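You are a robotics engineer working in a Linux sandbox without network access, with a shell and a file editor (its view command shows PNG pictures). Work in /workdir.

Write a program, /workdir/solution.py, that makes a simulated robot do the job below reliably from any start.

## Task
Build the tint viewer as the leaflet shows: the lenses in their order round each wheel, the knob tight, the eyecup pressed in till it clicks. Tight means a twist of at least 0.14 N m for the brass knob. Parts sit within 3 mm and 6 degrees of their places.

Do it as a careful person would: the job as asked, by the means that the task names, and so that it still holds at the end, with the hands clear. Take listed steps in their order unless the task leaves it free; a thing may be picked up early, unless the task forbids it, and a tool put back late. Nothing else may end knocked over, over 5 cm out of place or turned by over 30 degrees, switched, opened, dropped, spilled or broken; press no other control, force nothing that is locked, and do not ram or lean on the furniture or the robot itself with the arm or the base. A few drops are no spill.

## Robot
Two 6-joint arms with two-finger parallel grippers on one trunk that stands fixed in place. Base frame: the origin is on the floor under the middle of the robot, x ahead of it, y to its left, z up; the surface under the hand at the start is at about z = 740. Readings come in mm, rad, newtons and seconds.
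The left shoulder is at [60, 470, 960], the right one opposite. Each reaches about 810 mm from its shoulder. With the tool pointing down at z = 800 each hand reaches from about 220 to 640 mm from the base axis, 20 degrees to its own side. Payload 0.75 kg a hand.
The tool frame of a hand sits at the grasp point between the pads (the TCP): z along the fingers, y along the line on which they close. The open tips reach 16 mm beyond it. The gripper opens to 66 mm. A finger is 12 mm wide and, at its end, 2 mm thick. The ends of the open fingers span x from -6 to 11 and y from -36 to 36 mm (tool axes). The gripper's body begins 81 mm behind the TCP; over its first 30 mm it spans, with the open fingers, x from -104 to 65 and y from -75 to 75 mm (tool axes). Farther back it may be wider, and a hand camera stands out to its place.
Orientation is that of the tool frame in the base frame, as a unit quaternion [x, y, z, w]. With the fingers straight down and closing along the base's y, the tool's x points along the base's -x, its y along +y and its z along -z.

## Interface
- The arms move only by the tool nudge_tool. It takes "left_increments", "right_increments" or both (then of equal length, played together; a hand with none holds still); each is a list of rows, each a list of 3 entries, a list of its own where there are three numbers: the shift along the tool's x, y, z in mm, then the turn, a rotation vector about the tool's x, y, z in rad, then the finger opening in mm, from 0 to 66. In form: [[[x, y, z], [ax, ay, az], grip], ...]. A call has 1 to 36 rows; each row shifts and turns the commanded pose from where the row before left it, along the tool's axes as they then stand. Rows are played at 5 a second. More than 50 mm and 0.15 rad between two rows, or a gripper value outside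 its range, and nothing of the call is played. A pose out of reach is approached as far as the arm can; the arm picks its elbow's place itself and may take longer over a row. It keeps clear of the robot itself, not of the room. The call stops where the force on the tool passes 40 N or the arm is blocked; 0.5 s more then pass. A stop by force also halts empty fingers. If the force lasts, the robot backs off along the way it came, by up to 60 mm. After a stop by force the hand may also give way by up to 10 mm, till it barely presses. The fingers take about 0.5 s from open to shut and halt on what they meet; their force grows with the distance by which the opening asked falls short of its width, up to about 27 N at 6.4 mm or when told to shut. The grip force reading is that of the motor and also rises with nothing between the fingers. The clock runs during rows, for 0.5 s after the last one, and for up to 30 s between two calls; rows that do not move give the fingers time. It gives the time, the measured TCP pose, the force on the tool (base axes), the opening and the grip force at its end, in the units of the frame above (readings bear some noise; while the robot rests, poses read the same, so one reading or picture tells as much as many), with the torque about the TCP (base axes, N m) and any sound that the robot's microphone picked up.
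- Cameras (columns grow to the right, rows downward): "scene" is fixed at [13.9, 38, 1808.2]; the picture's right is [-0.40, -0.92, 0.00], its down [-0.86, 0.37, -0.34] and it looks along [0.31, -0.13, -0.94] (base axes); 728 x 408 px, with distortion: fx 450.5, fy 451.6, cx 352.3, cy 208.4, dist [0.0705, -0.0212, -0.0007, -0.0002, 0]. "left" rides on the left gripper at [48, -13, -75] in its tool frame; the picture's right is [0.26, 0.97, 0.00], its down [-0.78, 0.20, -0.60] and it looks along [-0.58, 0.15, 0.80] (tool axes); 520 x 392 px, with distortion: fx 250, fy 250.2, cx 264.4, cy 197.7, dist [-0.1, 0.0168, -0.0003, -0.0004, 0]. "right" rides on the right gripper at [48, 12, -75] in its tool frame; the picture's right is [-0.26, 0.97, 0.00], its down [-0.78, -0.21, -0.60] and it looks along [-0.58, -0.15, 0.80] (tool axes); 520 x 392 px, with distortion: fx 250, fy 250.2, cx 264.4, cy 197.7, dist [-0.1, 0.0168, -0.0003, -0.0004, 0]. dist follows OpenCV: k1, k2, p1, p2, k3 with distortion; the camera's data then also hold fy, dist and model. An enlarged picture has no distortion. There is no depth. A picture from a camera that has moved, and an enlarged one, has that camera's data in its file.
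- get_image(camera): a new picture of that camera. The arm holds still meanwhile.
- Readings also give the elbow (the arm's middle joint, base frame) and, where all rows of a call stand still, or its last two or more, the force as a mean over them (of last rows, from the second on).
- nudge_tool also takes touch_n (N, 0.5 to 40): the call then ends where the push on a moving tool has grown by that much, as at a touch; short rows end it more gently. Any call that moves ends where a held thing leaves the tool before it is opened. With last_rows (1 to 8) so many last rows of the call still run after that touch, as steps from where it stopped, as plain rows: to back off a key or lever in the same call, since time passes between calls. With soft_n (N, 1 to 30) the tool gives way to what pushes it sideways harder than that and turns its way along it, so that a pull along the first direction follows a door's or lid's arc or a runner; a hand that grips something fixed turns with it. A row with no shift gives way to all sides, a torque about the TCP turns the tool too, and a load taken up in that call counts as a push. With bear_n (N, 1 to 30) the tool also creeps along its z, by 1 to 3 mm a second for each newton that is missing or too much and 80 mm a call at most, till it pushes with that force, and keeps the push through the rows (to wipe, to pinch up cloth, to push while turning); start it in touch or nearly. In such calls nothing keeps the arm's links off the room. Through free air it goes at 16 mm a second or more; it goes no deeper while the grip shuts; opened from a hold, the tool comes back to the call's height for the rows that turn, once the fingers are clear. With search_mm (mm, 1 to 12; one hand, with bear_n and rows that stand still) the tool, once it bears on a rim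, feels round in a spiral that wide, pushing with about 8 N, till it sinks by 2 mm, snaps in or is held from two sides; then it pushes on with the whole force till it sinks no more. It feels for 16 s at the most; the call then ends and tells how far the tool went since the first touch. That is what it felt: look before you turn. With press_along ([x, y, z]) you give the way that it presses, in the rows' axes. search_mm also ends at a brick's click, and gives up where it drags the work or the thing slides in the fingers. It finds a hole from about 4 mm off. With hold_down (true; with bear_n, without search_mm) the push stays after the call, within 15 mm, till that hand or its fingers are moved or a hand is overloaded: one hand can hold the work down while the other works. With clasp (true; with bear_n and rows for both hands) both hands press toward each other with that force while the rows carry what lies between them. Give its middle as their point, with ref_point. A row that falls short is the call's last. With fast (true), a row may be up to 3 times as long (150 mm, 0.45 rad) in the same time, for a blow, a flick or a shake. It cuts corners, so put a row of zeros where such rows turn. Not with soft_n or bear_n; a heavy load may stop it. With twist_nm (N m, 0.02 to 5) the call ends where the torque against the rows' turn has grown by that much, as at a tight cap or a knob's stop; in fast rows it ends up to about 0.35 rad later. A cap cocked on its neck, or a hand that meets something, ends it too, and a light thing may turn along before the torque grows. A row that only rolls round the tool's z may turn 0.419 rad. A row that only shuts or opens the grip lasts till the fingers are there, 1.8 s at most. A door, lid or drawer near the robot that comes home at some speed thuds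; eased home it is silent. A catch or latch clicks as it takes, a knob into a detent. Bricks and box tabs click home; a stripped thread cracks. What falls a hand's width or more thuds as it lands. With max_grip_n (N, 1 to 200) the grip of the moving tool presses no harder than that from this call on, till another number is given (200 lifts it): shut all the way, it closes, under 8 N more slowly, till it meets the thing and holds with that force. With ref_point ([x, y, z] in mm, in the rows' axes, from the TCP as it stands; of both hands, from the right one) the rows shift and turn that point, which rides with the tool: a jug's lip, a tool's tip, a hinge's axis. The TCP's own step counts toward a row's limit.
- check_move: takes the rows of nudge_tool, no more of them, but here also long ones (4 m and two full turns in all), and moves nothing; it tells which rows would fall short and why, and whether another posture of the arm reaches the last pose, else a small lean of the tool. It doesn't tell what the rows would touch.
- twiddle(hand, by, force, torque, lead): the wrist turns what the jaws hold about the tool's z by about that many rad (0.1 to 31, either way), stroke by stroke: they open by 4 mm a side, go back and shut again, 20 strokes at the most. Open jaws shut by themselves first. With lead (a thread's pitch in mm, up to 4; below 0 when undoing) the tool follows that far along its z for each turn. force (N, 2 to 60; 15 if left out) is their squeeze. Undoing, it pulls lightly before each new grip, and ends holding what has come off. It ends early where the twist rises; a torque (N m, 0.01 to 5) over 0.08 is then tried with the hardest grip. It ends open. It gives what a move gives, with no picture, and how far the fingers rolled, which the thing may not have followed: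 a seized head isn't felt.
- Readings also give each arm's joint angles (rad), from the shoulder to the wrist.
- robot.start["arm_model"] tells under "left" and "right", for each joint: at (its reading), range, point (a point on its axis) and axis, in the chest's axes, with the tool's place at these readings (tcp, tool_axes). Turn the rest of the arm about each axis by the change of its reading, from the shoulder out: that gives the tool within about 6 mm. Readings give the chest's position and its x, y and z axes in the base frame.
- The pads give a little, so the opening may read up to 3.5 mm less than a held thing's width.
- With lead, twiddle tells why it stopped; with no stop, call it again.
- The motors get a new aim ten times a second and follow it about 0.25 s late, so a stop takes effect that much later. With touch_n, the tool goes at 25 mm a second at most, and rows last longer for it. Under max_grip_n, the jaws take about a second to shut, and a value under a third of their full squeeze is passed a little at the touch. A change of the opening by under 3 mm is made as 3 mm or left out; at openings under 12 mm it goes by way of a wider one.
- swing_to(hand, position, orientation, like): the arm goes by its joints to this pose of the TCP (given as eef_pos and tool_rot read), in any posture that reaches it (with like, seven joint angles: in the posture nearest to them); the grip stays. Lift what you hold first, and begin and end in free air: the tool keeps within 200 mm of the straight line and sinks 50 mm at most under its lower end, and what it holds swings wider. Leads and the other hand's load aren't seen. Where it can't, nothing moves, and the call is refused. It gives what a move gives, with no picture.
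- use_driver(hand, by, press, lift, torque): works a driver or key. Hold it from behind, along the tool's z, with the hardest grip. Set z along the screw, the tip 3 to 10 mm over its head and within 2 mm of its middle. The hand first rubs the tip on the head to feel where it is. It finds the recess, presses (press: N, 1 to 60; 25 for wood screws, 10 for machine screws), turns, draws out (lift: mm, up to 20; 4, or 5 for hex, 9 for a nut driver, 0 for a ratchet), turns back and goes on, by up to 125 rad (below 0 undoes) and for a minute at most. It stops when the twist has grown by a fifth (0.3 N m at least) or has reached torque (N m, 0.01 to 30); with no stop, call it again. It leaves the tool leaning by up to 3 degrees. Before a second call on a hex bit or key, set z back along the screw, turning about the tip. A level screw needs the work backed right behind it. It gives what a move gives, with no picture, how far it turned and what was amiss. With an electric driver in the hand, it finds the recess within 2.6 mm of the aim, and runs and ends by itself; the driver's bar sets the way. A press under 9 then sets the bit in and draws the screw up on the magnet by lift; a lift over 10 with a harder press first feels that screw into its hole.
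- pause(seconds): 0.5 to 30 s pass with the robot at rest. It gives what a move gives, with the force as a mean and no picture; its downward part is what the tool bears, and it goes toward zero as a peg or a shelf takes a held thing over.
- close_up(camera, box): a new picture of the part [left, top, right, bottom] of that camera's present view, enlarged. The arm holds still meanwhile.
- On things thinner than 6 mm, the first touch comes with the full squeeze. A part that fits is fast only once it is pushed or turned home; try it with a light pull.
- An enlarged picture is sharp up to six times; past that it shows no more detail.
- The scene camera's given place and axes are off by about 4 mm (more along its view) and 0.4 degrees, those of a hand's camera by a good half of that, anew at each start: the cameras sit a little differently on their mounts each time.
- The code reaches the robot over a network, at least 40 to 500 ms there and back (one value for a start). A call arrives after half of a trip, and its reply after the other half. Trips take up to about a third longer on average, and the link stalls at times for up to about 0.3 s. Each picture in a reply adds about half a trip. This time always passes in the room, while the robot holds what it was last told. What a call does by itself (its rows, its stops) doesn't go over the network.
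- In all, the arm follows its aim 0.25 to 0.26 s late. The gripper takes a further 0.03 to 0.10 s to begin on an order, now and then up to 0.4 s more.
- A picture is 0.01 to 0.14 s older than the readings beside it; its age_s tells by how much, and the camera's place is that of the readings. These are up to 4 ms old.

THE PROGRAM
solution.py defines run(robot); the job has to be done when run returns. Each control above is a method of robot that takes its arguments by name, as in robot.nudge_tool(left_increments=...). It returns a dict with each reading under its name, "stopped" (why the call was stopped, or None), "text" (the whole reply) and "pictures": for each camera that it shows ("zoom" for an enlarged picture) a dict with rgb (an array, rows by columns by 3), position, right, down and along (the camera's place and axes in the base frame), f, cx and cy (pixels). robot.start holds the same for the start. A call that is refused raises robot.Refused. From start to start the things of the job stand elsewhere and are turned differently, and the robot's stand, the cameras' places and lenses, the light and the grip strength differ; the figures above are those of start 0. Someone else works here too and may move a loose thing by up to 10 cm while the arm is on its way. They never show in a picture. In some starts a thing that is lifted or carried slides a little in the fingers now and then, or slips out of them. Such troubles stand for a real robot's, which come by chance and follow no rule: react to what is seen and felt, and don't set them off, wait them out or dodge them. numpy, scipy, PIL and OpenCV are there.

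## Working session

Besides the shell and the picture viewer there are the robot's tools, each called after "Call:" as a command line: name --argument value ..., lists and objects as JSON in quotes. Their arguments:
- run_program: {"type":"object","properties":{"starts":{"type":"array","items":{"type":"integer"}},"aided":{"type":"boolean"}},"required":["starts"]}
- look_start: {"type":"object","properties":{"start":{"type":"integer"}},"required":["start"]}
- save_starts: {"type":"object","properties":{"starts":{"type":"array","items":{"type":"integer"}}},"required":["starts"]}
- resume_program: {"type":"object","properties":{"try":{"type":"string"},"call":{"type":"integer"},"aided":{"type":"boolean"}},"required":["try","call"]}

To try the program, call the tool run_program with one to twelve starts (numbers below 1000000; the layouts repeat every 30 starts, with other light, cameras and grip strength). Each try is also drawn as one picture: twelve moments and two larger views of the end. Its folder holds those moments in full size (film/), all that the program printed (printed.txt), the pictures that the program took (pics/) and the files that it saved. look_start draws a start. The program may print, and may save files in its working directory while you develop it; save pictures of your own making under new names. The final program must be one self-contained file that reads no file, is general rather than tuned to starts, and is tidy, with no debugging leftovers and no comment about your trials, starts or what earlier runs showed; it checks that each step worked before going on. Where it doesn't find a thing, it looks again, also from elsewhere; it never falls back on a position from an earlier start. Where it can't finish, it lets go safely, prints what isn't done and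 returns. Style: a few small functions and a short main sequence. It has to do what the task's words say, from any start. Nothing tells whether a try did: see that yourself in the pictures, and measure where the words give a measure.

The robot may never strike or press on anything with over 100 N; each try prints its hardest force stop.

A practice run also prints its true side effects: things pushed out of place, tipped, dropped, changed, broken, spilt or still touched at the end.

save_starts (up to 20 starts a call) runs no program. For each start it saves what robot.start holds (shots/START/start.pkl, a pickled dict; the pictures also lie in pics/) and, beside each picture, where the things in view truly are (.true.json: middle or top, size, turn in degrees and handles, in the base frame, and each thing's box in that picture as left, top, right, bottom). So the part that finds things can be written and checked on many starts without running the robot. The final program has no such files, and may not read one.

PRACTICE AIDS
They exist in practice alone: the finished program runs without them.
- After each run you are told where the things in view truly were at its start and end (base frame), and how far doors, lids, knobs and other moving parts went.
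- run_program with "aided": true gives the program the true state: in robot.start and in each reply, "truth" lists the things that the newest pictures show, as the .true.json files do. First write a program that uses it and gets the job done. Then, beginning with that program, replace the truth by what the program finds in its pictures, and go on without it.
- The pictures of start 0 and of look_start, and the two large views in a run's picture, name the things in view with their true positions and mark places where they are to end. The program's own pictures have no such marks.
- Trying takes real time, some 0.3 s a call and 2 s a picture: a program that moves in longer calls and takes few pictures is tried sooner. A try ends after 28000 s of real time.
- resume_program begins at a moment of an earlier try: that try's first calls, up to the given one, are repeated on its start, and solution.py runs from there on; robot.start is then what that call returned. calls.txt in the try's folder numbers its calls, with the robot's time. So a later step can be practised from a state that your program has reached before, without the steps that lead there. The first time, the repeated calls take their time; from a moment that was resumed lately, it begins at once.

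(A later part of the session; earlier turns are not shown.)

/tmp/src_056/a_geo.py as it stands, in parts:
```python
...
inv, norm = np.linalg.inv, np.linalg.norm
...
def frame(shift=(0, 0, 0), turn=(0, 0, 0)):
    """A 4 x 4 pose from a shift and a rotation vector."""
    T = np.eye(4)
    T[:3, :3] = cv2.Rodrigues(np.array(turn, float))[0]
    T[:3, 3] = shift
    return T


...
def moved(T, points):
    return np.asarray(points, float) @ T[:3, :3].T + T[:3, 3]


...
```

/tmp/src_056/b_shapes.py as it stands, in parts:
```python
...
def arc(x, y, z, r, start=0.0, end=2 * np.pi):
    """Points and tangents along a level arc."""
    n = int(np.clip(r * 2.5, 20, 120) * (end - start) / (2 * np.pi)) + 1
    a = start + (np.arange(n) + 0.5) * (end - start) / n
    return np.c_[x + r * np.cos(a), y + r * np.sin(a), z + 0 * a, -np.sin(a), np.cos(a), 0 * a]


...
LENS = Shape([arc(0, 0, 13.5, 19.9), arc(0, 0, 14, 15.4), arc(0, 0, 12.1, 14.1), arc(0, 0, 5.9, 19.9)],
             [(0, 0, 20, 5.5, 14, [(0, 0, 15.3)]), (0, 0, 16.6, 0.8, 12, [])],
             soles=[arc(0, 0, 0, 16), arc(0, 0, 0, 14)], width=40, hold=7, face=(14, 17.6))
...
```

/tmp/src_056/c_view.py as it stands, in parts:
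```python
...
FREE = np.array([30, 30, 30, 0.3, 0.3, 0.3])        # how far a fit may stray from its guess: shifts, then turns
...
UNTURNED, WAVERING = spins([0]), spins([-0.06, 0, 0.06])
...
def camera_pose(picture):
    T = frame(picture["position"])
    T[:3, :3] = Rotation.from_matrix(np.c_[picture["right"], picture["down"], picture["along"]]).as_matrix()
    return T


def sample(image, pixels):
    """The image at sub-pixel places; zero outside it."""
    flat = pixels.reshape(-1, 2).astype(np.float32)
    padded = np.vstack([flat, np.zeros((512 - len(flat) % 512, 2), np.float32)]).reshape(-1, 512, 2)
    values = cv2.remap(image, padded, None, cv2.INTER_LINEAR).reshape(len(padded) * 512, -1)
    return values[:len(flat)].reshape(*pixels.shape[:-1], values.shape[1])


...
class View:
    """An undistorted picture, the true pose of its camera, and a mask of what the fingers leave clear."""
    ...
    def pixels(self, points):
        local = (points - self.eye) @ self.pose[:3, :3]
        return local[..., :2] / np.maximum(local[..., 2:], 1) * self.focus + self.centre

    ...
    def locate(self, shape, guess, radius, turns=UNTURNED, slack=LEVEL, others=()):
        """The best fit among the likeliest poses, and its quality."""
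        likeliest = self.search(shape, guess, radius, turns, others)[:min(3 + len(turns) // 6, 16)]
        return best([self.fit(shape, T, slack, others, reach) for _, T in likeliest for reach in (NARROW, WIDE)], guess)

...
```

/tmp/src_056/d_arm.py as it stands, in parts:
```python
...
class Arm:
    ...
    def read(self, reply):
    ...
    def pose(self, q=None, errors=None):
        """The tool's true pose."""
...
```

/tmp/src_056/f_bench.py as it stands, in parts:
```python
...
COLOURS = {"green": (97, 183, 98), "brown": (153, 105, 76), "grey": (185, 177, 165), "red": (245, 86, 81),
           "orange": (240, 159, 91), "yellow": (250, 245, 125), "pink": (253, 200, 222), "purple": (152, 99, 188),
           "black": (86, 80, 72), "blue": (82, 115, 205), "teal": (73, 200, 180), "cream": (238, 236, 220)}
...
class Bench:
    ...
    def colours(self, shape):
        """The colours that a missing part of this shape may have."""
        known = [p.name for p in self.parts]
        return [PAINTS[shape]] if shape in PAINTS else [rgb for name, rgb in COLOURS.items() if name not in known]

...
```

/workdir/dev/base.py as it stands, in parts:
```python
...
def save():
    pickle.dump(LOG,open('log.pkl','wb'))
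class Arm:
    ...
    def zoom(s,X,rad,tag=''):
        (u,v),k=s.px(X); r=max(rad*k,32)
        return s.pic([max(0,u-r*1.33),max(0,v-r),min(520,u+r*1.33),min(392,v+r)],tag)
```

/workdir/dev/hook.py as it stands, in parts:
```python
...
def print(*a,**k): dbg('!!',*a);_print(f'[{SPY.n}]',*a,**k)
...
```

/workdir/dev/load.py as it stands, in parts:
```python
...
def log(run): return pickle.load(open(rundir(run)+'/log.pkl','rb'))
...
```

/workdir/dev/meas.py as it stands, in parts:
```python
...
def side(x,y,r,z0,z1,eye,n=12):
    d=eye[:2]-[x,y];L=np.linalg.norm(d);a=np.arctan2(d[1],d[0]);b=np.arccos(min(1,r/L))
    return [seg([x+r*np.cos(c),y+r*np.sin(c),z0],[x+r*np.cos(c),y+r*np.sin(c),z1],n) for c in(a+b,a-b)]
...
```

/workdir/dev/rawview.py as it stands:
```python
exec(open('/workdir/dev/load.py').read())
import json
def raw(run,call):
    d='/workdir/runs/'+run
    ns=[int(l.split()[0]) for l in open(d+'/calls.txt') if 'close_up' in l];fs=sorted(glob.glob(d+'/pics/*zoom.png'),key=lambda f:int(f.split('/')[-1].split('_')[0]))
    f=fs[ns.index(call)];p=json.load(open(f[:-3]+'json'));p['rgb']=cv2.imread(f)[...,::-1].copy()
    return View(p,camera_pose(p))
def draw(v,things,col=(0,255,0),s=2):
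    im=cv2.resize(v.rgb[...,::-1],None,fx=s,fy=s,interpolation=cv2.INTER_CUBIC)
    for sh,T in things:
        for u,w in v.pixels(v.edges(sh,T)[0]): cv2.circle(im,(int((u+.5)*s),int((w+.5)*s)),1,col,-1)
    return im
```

```bash
cd /workdir && cat > dev/colours.py <<'E'
exec(open('/workdir/dev/load.py').read())
NAMES=list(COLOURS);REF=np.log(np.array(list(COLOURS.values()))+8.)
SETS=[]   # (tag, rgb[12,3], left[12], given names or None)
for f in sorted(glob.glob('/workdir/runs/*/dbg.txt')):
    for l in open(f):
        w=l.split()
        if len(w)==15 and w[2]=='names':
            it=[x.split(':') for x in w[3:]]
            SETS.append((f.split('/')[-2],np.array([[float(v) for v in x[3].split(',')] for x in it]),np.array([x[1]=='l' for x in it]),[x[0] for x in it]))
for d,o in pickle.load(open('/tmp/col_raw.pkl','rb')):
    for tag,seq in (('a',o),('b',o[::-1])):
        keep=[]
        for r in seq:
            if all(norm(r[1][:2]-k[1][:2])>20 for k in keep) and sum(norm(r[1][:2]-k[1][:2])<20 for k in o)>1: keep.append(r)
        if len(keep)==12: SETS.append((d.split('/')[-1]+tag,np.array([r[3] for r in keep]),np.array([r[1][1]>0 for r in keep]),None))
def assign(rgb,left,ref,W):
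    miss=np.log(rgb+8)[:,None]-ref
    for _ in range(3):
        cost=((miss@W)**2).sum(2);rows,cols=linear_sum_assignment(cost)
        for same in (left,~left): miss[same]-=np.median(miss[rows,cols][same],0) if sum(same)>2 else 0
    best=cost[rows,cols].sum();alt=[]
    for r,c in zip(rows,cols):
        k=cost.copy();k[r,c]=99;rr,cc=linear_sum_assignment(k);alt.append((k[rr,cc].sum()-best,NAMES[c]))
    return cols,min(alt),best,miss[rows,cols]
def weigh(b): return np.eye(3)-(1-b)/3
E
python3 - <<'E'
exec(open('dev/colours.py').read())
print(len(SETS))
for b in (1,0.5,0.35,0.25,0.15):
    R=[assign(s[1],s[2],REF,weigh(b)) for s in SETS]
    m=np.array([r[1][0] for r in R]);o=np.argsort(m)[:6]
    print(b,'median margin %.3f cost %.3f'%(np.median(m),np.median([r[2] for r in R])),[(SETS[k][0],round(m[k]/np.median(m),2),R[k][1][1]) for k in o])
    print('   differ from logged',[s[0] for s,r in zip(SETS,R) if s[3] and [NAMES[c] for c in r[0]]!=s[3]])
R=[assign(s[1],s[2],REF,weigh(0.3)) for s in SETS]
B=np.array([[1,1,1]/np.sqrt(3),[1,-2,1]/np.sqrt(6),[1,0,-1]/np.sqrt(2)])
for k,n in enumerate(NAMES):
    e=np.array([r[3][list(r[0]).index(k)] for r in R])@B.T;raw=np.array([s[1][list(r[0]).index(k)] for s,r in zip(SETS,R)])
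    print(n,COLOURS[n],'median raw',np.median(raw,0),'ref',(REF[k]@B.T).round(2),'mean',e.mean(0).round(3),'sd',e.std(0).round(3),'max',abs(e).max(0).round(2))
E
```

```text
146
1 median margin 0.083 cost 0.258 [('056_start1020a', np.float64(0.09), 'grey'), ('050_start88', np.float64(0.19), 'cream'), ('052_start112', np.float64(0.19), 'cream'), ('031_start48', np.float64(0.33), 'cream'), ('047_start29b', np.float64(0.4), 'cream'), ('043_start152', np.float64(0.49), 'cream')]
   differ from logged []
0.5 median margin 0.068 cost 0.137 [('056_start1020a', np.float64(0.0), 'cream'), ('056_start1020b', np.float64(0.14), 'cream'), ('050_start89', np.float64(0.18), 'grey'), ('050_start88', np.float64(0.23), 'cream'), ('031_start48', np.float64(0.35), 'cream'), ('043_start152', np.float64(0.46), 'cream')]
   differ from logged []
0.35 median margin 0.056 cost 0.125 [('056_start1020b', np.float64(0.04), 'cream'), ('050_start89', np.float64(0.11), 'grey'), ('050_start88', np.float64(0.13), 'cream'), ('056_start1020a', np.float64(0.3), 'cream'), ('043_start159', np.float64(0.39), 'cream'), ('032_start60', np.float64(0.41), 'cream')]
   differ from logged []
0.25 median margin 0.030 cost 0.118 [('050_start88', np.float64(0.12), 'cream'), ('050_start89', np.float64(0.12), 'grey'), ('056_start1020b', np.float64(0.3), 'cream'), ('043_start159', np.float64(0.32), 'cream'), ('032_start60', np.float64(0.33), 'cream'), ('056_start1020a', np.float64(0.4), 'cream')]
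   differ from logged []
0.15 median margin 0.009 cost 0.113 [('050_start88', np.float64(0.09), 'cream'), ('032_start60', np.float64(0.12), 'cream'), ('043_start159', np.float64(0.12), 'cream'), ('044_start180', np.float64(0.13), 'cream'), ('050_start89', np.float64(0.19), 'grey'), ('047_start23b', np.float64(0.28), 'cream')]
   differ from logged ['031_start48', '032_start74']
green (97, 183, 98) median raw [ 90. 180.  99.] ref [ 8.41 -0.48 -0.01] mean [-0.01 -0.01 -0.03] sd [0.07 0.01 0.03] max [0.22 0.07 0.1 ]
brown (153, 105, 76) median raw [144.5  99.   71.5] ref [8.22 0.02 0.46] mean [-0.06  0.01  0.04] sd [0.08 0.02 0.04] max [0.29 0.06 0.16]
grey (185, 177, 165) median raw [173.5  166.   160.75] ref [ 9.03 -0.01  0.08] mean [ 0.01 -0.   -0.04] sd [0.08 0.02 0.04] max [0.25 0.08 0.14]
red (245, 86, 81) median raw [236.5  74.   73. ] ref [8.41 0.38 0.74] mean [-0.06  0.04  0.04] sd [0.08 0.03 0.04] max [0.27 0.11 0.13]
orange (240, 159, 91) median raw [254.   159.25  84.  ] ref [ 8.79 -0.05  0.65] mean [ 0.01 -0.01  0.1 ] sd [0.1  0.03 0.15] max [0.36 0.12 0.53]
yellow (250, 245, 125) median raw [254. 239.  99.] ref [ 9.22 -0.25  0.47] mean [-0.08 -0.09  0.18] sd [0.09 0.07 0.16] max [0.37 0.32 0.69]
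pink (253, 200, 222) median raw [254.  179.  206.5] ref [9.43 0.13 0.09] mean [-0.02  0.04  0.04] sd [0.08 0.04 0.04] max [0.27 0.13 0.15]
purple (152, 99, 188) median raw [146.5   96.75 189.  ] ref [ 8.68  0.41 -0.14] mean [ 0.06 -0.   -0.03] sd [0.07 0.02 0.04] max [0.28 0.08 0.25]
black (86, 80, 72) median raw [80.   74.75 71.  ] ref [ 7.74 -0.01  0.11] mean [-0.07  0.03 -0.02] sd [0.13 0.02 0.02] max [0.49 0.09 0.08]
blue (82, 115, 205) median raw [ 77. 115. 217.] ref [ 8.47  0.1  -0.61] mean [ 0.03  0.   -0.05] sd [0.07 0.02 0.05] max [0.18 0.07 0.18]
teal (73, 200, 180) median raw [ 61.25 189.   178.  ] ref [ 8.64 -0.43 -0.6 ] mean [-0.03 -0.04 -0.1 ] sd [0.12 0.05 0.09] max [0.37 0.17 0.33]
cream (238, 236, 220) median raw [254.  253.5 226.5] ref [ 9.49 -0.02  0.05] mean [ 0.09 -0.    0.04] sd [0.14 0.03 0.04] max [0.43 0.08 0.14]
```

```bash
cd /workdir && cat >> dev/colours.py <<'E'
def assign2(rgb,left,ref,w=0.3,off=8,p=0.5,rounds=4):
    seen=np.log(rgb+off);cast=np.zeros_like(seen);ref=np.log(ref+off);S=np.arange(-0.5,0.51,0.02)[:,None,None]
    for _ in range(rounds):
        miss=seen[:,None]-np.minimum(ref+cast[:,None]+S[...,None],np.log(255+off))
        cost=(((miss**2).sum(3)+w*S**2).min(0)+1e-3)**p;rows,cols=linear_sum_assignment(cost)
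        for same in (left,~left): cast[same]+=np.median(miss[len(S)//2,rows,cols][same],0) if sum(same)>2 else 0
    best=cost[rows,cols].sum();alt=[]
    for r,c in zip(rows,cols):
        k=cost.copy();k[r,c]=99;rr,cc=linear_sum_assignment(k);alt.append((k[rr,cc].sum()-best,NAMES[c]))
    return cols,min(alt),best,miss[len(S)//2,rows,cols],cast
TRUE=[assign(s[1],s[2],REF,weigh(0.3))[0] for s in SETS]
for s,t in zip(SETS,TRUE):
    if '1020' in s[0]:
        pale=[k for k in range(12) if NAMES[t[k]] in('pink','grey','cream')];pale.sort(key=lambda k:s[1][k,1]);t[pale]=[NAMES.index(n) for n in('pink','grey','cream')]
E
python3 - <<'E'
exec(open('dev/colours.py').read())
for n in ('pink','grey','cream'):
    k=NAMES.index(n);raw=np.array([s[1][list(t).index(k)] for s,t in zip(SETS,TRUE)]);side=np.array([s[2][list(t).index(k)] for s,t in zip(SETS,TRUE)]);o=np.argsort(raw.sum(1))
    print(n,'left share',side.mean(),[(SETS[i][0][4:],raw[i].round().astype(int).tolist()) for i in list(o[:4])+list(o[-4:])])
# fit unclipped references
X=np.array([np.log(s[1][np.argsort(t)]+8) for s,t in zip(SETS,TRUE)]);Lf=np.array([s[2][np.argsort(t)] for s,t in zip(SETS,TRUE)])
top=np.log(252+8);ref=np.median(X,0);cast=np.zeros_like(X);sh=np.zeros(X.shape[:2]+(1,))
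for it in range(200):
    pred=ref+cast+sh;Y=np.where(X>top,np.maximum(pred,X),X)
    for i in range(len(X)):
        for same in (Lf[i],~Lf[i]): cast[i,same]=np.median((Y[i]-ref)[same],0)
    cast-=np.median(cast,(0,1))
    sh=(Y-ref-cast).mean(2,keepdims=True)*0.9
    ref=np.median(Y-cast,0)
print({n:tuple(int(v) for v in (np.exp(r)-8).round()) for n,r in zip(NAMES,ref)})
print('cast sd',cast.std((0,1)),cast.min((0,1)),cast.max((0,1)),'shade',sh.std(),sh.min(),sh.max())
print((Y-ref-cast-sh).std(0).round(3))
np.save('/tmp/ref.npy',np.exp(ref)-8)
E
```

```text
pink left share 0.0 [('start1022a', [217, 131, 152]), ('start87', [212, 140, 161]), ('start67', [221, 141, 162]), ('start95', [218, 141, 166]), ('start117', [255, 223, 255]), ('start48', [255, 247, 255]), ('start152', [255, 253, 255]), ('start89', [255, 255, 255])]
grey left share 0.0 [('start1022b', [131, 127, 121]), ('start116', [134, 126, 120]), ('start54', [137, 129, 121]), ('start184', [132, 129, 132]), ('start48', [220, 212, 201]), ('start133', [204, 215, 222]), ('start152', [228, 224, 218]), ('start89', [255, 248, 237])]
cream left share 1.0 [('start1022a', [208, 202, 162]), ('start140', [203, 203, 179]), ('start60', [221, 217, 180]), ('start192', [219, 221, 186]), ('start181', [255, 255, 255]), ('start188', [255, 255, 255]), ('start1021a', [255, 255, 255]), ('start29a', [255, 255, 255])]
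{'green': (88, 180, 99), 'brown': (145, 98, 72), 'grey': (170, 167, 163), 'red': (238, 74, 73), 'orange': (267, 160, 85), 'yellow': (268, 243, 97), 'pink': (262, 177, 207), 'purple': (144, 96, 190), 'black': (79, 75, 72), 'blue': (76, 115, 218), 'teal': (61, 190, 178), 'cream': (257, 258, 226)}
cast sd [0.11 0.11 0.12] [-0.24 -0.27 -0.29] [0.45 0.38 0.46] shade 0.054884292258901284 -0.2330713023955028 0.24618299116467476
[[0.02 0.01 0.02]
 [0.02 0.01 0.03]
 [0.03 0.01 0.02]
 [0.03 0.02 0.02]
 [0.07 0.03 0.09]
 [0.07 0.04 0.12]
 [0.04 0.02 0.01]
 [0.03 0.02 0.02]
 [0.01 0.02 0.02]
 [0.03 0.01 0.03]
 [0.08 0.03 0.04]
 [0.02 0.01 0.02]]
```

```bash
cd /workdir && cat > /tmp/col_all.py <<'E'
exec(open('/workdir/dev/rawview.py').read())
from multiprocessing import Pool
import os
cv2.setNumThreads(1)
def one(d):
    ns=[int(l.split()[0]) for l in open(d+'/calls.txt') if 'close_up' in l];fs=sorted(glob.glob(d+'/pics/*zoom.png'),key=lambda f:int(f.split('/')[-1].split('_')[0]))
    out=[]
    if len(ns)!=len(fs): return d,out
    for n,f in zip(ns,fs):
        if not 42<n<150: continue
        p=json.load(open(f[:-3]+'json'))
        if not 1150<p['f']<1700: continue
        p['rgb']=cv2.imread(f)[...,::-1].copy();v=View(p,camera_pose(p))
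        ray=v.pose[:3,:3]@np.r_[(np.array([260,196])-v.centre)/v.focus,1];P=v.eye+240*ray/norm(ray)
        T,q=v.locate(LENS,frame(P-LENS.middle),10,UNTURNED,FREE)
        if q>0.7:
            e=moved(inv(T),v.eye);a=np.arctan2(e[1],e[0])
            med=lambda E:np.median(sample(v.rgb,v.pixels(moved(T,E[:,:3]))),0)
            out.append(dict(n=n,P=T[:3,3],q=q,top=med(arc(0,0,14,17.6)),glass=med(np.vstack([arc(0,0,12,r) for r in (3,7,11)])),wall=med(arc(0,0,10,20,a-1,a+1)),ground=med(arc(0,0,0,27,a-1.5,a+1.5)),thumb=cv2.resize(v.rgb[40:360,100:420],(96,96),interpolation=cv2.INTER_AREA)))
    return d,out
if __name__=='__main__':
    ds=[d for d in sorted(glob.glob('/workdir/runs/0[3-9]*_*')) if os.path.isdir(d+'/pics')]
    with Pool(2) as P: R=P.map(one,ds)
    R=[r for r in R if len(r[1])>=12]
    pickle.dump(R,open('/tmp/col_all.pkl','wb'));print(len(ds),len(R),[len(r[1]) for r in R])
E
time OMP_NUM_THREADS=1 python3 /tmp/col_all.py
```

```text
139 124 [18, 17, 16, 17, 15, 19, 17, 16, 19, 17, 31, 27, 30, 28, 31, 28, 30, 29, 28, 27, 30, 19, 26, 24, 24, 26, 25, 25, 24, 24, 25, 24, 24, 24, 24, 24, 25, 25, 25, 25, 25, 26, 25, 25, 23, 26, 24, 24, 25, 25, 25, 26, 24, 24, 25, 26, 24, 24, 25, 24, 26, 24, 26, 25, 24, 24, 25, 25, 24, 24, 25, 25, 24, 24, 25, 24, 25, 25, 25, 24, 23, 24, 24, 24, 24, 25, 24, 25, 25, 25, 24, 24, 24, 25, 24, 25, 26, 24, 26, 25, 24, 25, 24, 24, 25, 24, 24, 24, 26, 26, 24, 24, 24, 25, 24, 25, 24, 24, 24, 25, 25, 24, 24, 26]
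real	3m22.778s
user	5m59.537s
sys	0m23.124s
```

```bash
cd /workdir && cat > dev/colours2.py <<'E'
exec(open('/workdir/dev/load.py').read())
NAMES=list(COLOURS);REF0=np.load('/tmp/ref.npy')
SETS=[]
for d,o in pickle.load(open('/tmp/col_all.pkl','rb')):
    for tag,seq in (('a',o),('b',o[::-1])):
        keep=[]
        for r in seq:
            if all(norm(r['P'][:2]-k['P'][:2])>20 for k in keep) and (len(o)<21 or sum(norm(r['P'][:2]-k['P'][:2])<20 for k in o)>1): keep.append(r)
        if len(keep)==12:
            y=np.array([k['P'][1] for k in keep]);SETS.append(dict(tag=d.split('/')[-1].replace('start','')+tag,left=y>0,**{f:np.array([k[f] for k in keep]) for f in('top','glass','wall','ground','thumb')}))
LEFT=np.array([n in('green','brown','orange','black','blue','cream') for n in NAMES])
for s in SETS:   # labels: colour plus the side on which the lens lay
    m=np.log(s['top']+8)[:,None]-np.log(REF0.clip(0,255)+8)
    for _ in range(3):
        r,c=linear_sum_assignment(((m@(np.eye(3)-0.5/3))**2).sum(2)+9*(s['left'][:,None]!=LEFT))
        for same in (s['left'],~s['left']): m[same]-=np.median(m[r,c][same],0)
    o=np.argsort(c)
    for f in('left','top','glass','wall','ground','thumb'): s[f]=s[f][o]
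E
python3 - <<'E'
exec(open('dev/colours2.py').read())
print(len(SETS),sum((s['left']!=LEFT).any() for s in SETS))
S=[s for s in SETS if s['tag'].endswith('a')]
b=np.array([np.log(s['top'][2]).mean() for s in S]);o=np.argsort(b);c=np.argsort([np.log(s['glass'][11]).mean() for s in S])
pick=list(o[:2])+list(o[-6:])+list(c[:3])+list(c[-4:])+[[s['tag'] for s in S].index('056_1020a')]
im=np.hstack([cv2.putText(np.vstack([S[k]['thumb'][j] for j in (6,2,11,5,4,1)])[...,::-1].copy(),S[k]['tag'],(1,10),0,0.4,(255,0,0)) for k in pick]);cv2.imwrite('v/a.png',im)
for f in ('top','glass','wall'):
    X=np.array([s[f] for s in SETS]);print(f,{n:tuple(int(v) for v in m) for n,m in zip(NAMES,np.median(X,0))})
E
```

```text
242 0
top {'green': (89, 180, 98), 'brown': (145, 99, 71), 'grey': (172, 166, 161), 'red': (235, 74, 73), 'orange': (254, 158, 84), 'yellow': (254, 238, 101), 'pink': (254, 179, 208), 'purple': (146, 96, 188), 'black': (80, 75, 70), 'blue': (76, 114, 215), 'teal': (63, 190, 178), 'cream': (254, 253, 226)}
glass {'green': (56, 95, 47), 'brown': (138, 112, 81), 'grey': (152, 132, 108), 'red': (121, 35, 29), 'orange': (146, 75, 21), 'yellow': (154, 127, 29), 'pink': (158, 95, 102), 'purple': (71, 40, 85), 'black': (135, 114, 87), 'blue': (43, 58, 103), 'teal': (35, 94, 83), 'cream': (183, 161, 127)}
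wall {'green': (72, 95, 44), 'brown': (87, 57, 31), 'grey': (94, 78, 59), 'red': (116, 47, 29), 'orange': (143, 75, 27), 'yellow': (135, 101, 27), 'pink': (142, 78, 70), 'purple': (78, 50, 63), 'black': (67, 53, 33), 'blue': (66, 64, 83), 'teal': (53, 86, 62), 'cream': (150, 124, 85)}
```

View /workdir/v/a.png

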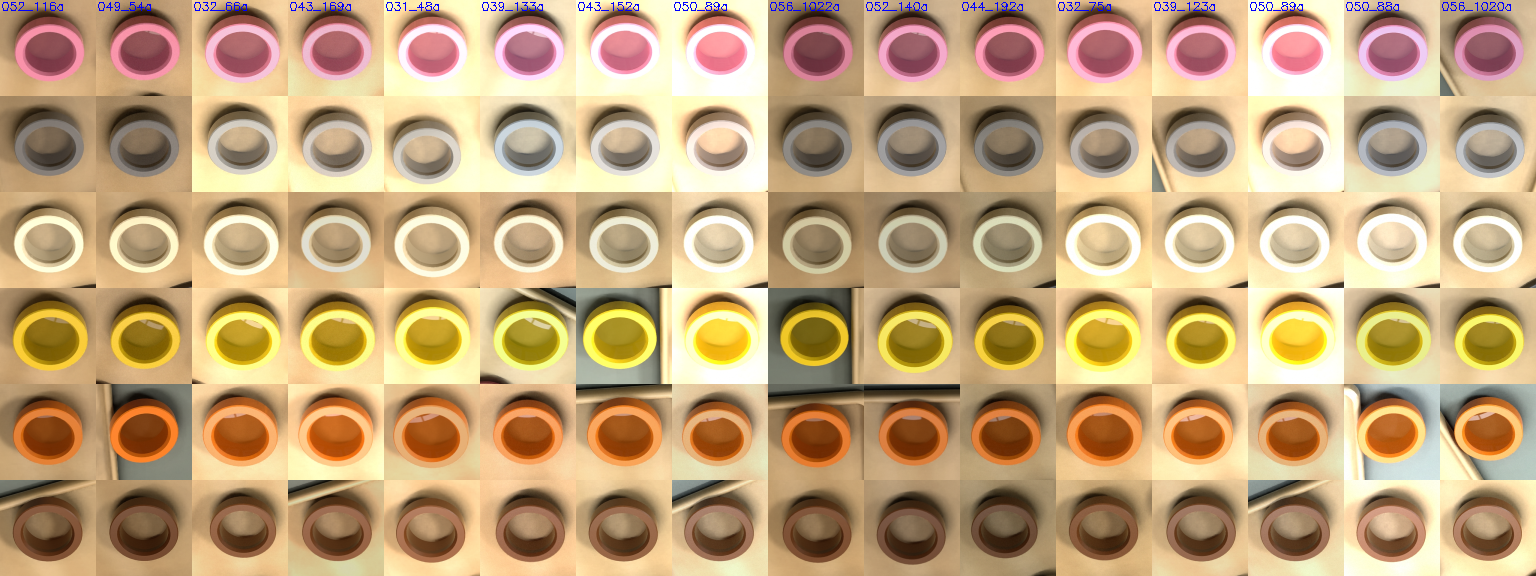

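```bash
cd /workdir && cat dev/colours2.py && cat dev/colours.py && grep -n "colour\|COLOURS" src/*.py dev/hook.py
```

```text
exec(open('/workdir/dev/load.py').read())
NAMES=list(COLOURS);REF0=np.load('/tmp/ref.npy')
SETS=[]
for d,o in pickle.load(open('/tmp/col_all.pkl','rb')):
    for tag,seq in (('a',o),('b',o[::-1])):
        keep=[]
        for r in seq:
            if all(norm(r['P'][:2]-k['P'][:2])>20 for k in keep) and (len(o)<21 or sum(norm(r['P'][:2]-k['P'][:2])<20 for k in o)>1): keep.append(r)
        if len(keep)==12:
            y=np.array([k['P'][1] for k in keep]);SETS.append(dict(tag=d.split('/')[-1].replace('start','')+tag,left=y>0,**{f:np.array([k[f] for k in keep]) for f in('top','glass','wall','ground','thumb')}))
LEFT=np.array([n in('green','brown','orange','black','blue','cream') for n in NAMES])
for s in SETS:   # labels: colour plus the side on which the lens lay
    m=np.log(s['top']+8)[:,None]-np.log(REF0.clip(0,255)+8)
    for _ in range(3):
        r,c=linear_sum_assignment(((m@(np.eye(3)-0.5/3))**2).sum(2)+9*(s['left'][:,None]!=LEFT))
        for same in (s['left'],~s['left']): m[same]-=np.median(m[r,c][same],0)
    o=np.argsort(c)
    for f in('left','top','glass','wall','ground','thumb'): s[f]=s[f][o]
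exec(open('/workdir/dev/load.py').read())
NAMES=list(COLOURS);REF=np.log(np.array(list(COLOURS.values()))+8.)
SETS=[]   # (tag, rgb[12,3], left[12], given names or None)
for f in sorted(glob.glob('/workdir/runs/*/dbg.txt')):
    for l in open(f):
        w=l.split()
        if len(w)==15 and w[2]=='names':
            it=[x.split(':') for x in w[3:]]
            SETS.append((f.split('/')[-2],np.array([[float(v) for v in x[3].split(',')] for x in it]),np.array([x[1]=='l' for x in it]),[x[0] for x in it]))
for d,o in pickle.load(open('/tmp/col_raw.pkl','rb')):
    for tag,seq in (('a',o),('b',o[::-1])):
        keep=[]
        for r in seq:
            if all(norm(r[1][:2]-k[1][:2])>20 for k in keep) and sum(norm(r[1][:2]-k[1][:2])<20 for k in o)>1: keep.append(r)
        if len(keep)==12: SETS.append((d.split('/')[-1]+tag,np.array([r[3] for r in keep]),np.array([r[1][1]>0 for r in keep]),None))
def assign(rgb,left,ref,W):
    miss=np.log(rgb+8)[:,None]-ref
    for _ in range(3):
        cost=((miss@W)**2).sum(2);rows,cols=linear_sum_assignment(cost)
        for same in (left,~left): miss[same]-=np.median(miss[rows,cols][same],0) if sum(same)>2 else 0
    best=cost[rows,cols].sum();alt=[]
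    for r,c in zip(rows,cols):
        k=cost.copy();k[r,c]=99;rr,cc=linear_sum_assignment(k);alt.append((k[rr,cc].sum()-best,NAMES[c]))
    return cols,min(alt),best,miss[rows,cols]
def weigh(b): return np.eye(3)-(1-b)/3
def assign2(rgb,left,ref,w=0.3,off=8,p=0.5,rounds=4):
    seen=np.log(rgb+off);cast=np.zeros_like(seen);ref=np.log(ref+off);S=np.arange(-0.5,0.51,0.02)[:,None,None]
    for _ in range(rounds):
        miss=seen[:,None]-np.minimum(ref+cast[:,None]+S[...,None],np.log(255+off))
        cost=(((miss**2).sum(3)+w*S**2).min(0)+1e-3)**p;rows,cols=linear_sum_assignment(cost)
        for same in (left,~left): cast[same]+=np.median(miss[len(S)//2,rows,cols][same],0) if sum(same)>2 else 0
    best=cost[rows,cols].sum();alt=[]
    for r,c in zip(rows,cols):
        k=cost.copy();k[r,c]=99;rr,cc=linear_sum_assignment(k);alt.append((k[rr,cc].sum()-best,NAMES[c]))
    return cols,min(alt),best,miss[len(S)//2,rows,cols],cast
TRUE=[assign(s[1],s[2],REF,weigh(0.3))[0] for s in SETS]
for s,t in zip(SETS,TRUE):
    if '1020' in s[0]:
        pale=[k for k in range(12) if NAMES[t[k]] in('pink','grey','cream')];pale.sort(key=lambda k:s[1][k,1]);t[pale]=[NAMES.index(n) for n in('pink','grey','cream')]
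src/b_shapes.py:51:        self.face = arc(0, 0, *face)[:, :3]       # a ring (height, radius) on its top that shows its colour
src/c_view.py:91:    def favour(self, colours, point):
src/c_view.py:92:        """From now on only edges count that lie close by one of these colours, in light or shade."""
src/c_view.py:95:        for colour in np.log(np.add(colours, 8.0)):
src/c_view.py:96:            hue, shade = colour - colour.mean(), image.mean(2) - colour.mean()
src/c_view.py:101:    def colour(self, shape, T):
src/f_bench.py:8:COLOURS = {"green": (97, 183, 98), "brown": (153, 105, 76), "grey": (185, 177, 165), "red": (245, 86, 81),
src/f_bench.py:21:    def __init__(self, shape, T, colour=None, viewer=None, fallen=False):
src/f_bench.py:23:        self.colour, self.viewer, self.fallen, self.name = colour, viewer, fallen, None
src/f_bench.py:267:    def colours(self, shape):
src/f_bench.py:268:        """The colours that a missing part of this shape may have."""
src/f_bench.py:270:        return [PAINTS[shape]] if shape in PAINTS else [rgb for name, rgb in COLOURS.items() if name not in known]
src/f_bench.py:287:            view.favour(self.colours(shape), point)
src/f_bench.py:299:        view.favour(self.colours(shape), point)
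src/f_bench.py:307:        self.parts.append(Part(shape, T, view.colour(shape, T), arm, fallen))
src/f_bench.py:318:            view.favour(self.colours(shape), point)
src/f_bench.py:386:        """Gives each lens the name of its colour, allowing for the two cameras' casts."""
src/f_bench.py:387:        lenses, names = [p for p in self.parts if p.shape is LENS], np.array(list(COLOURS))
src/f_bench.py:388:        miss = np.array([p.colour for p in lenses])[:, None] - np.log(np.array(list(COLOURS.values())) + 8)
src/i_main.py:107:def add_wheel(bench, height, colours):
src/i_main.py:109:    for colour, place in zip(colours, SEATS):
src/i_main.py:110:        persist(bench, colour + " lens", fit, LENS, Seat(wheel, upright(*place, 0), 6), colour)
dev/hook.py:77:wrap('name_lenses',lambda r,c,b:c and dbg('names',' '.join(f'{p.name}:{p.viewer.side[0]}:{p.middle()[0]:.0f},{p.middle()[1]:.0f}:'+','.join(f'{v:.0f}' for v in np.exp(p.colour)-8) for p in c)),lambda b:[p for p in b.parts if p.shape is LENS and p.name is None],owner=Bench)
```

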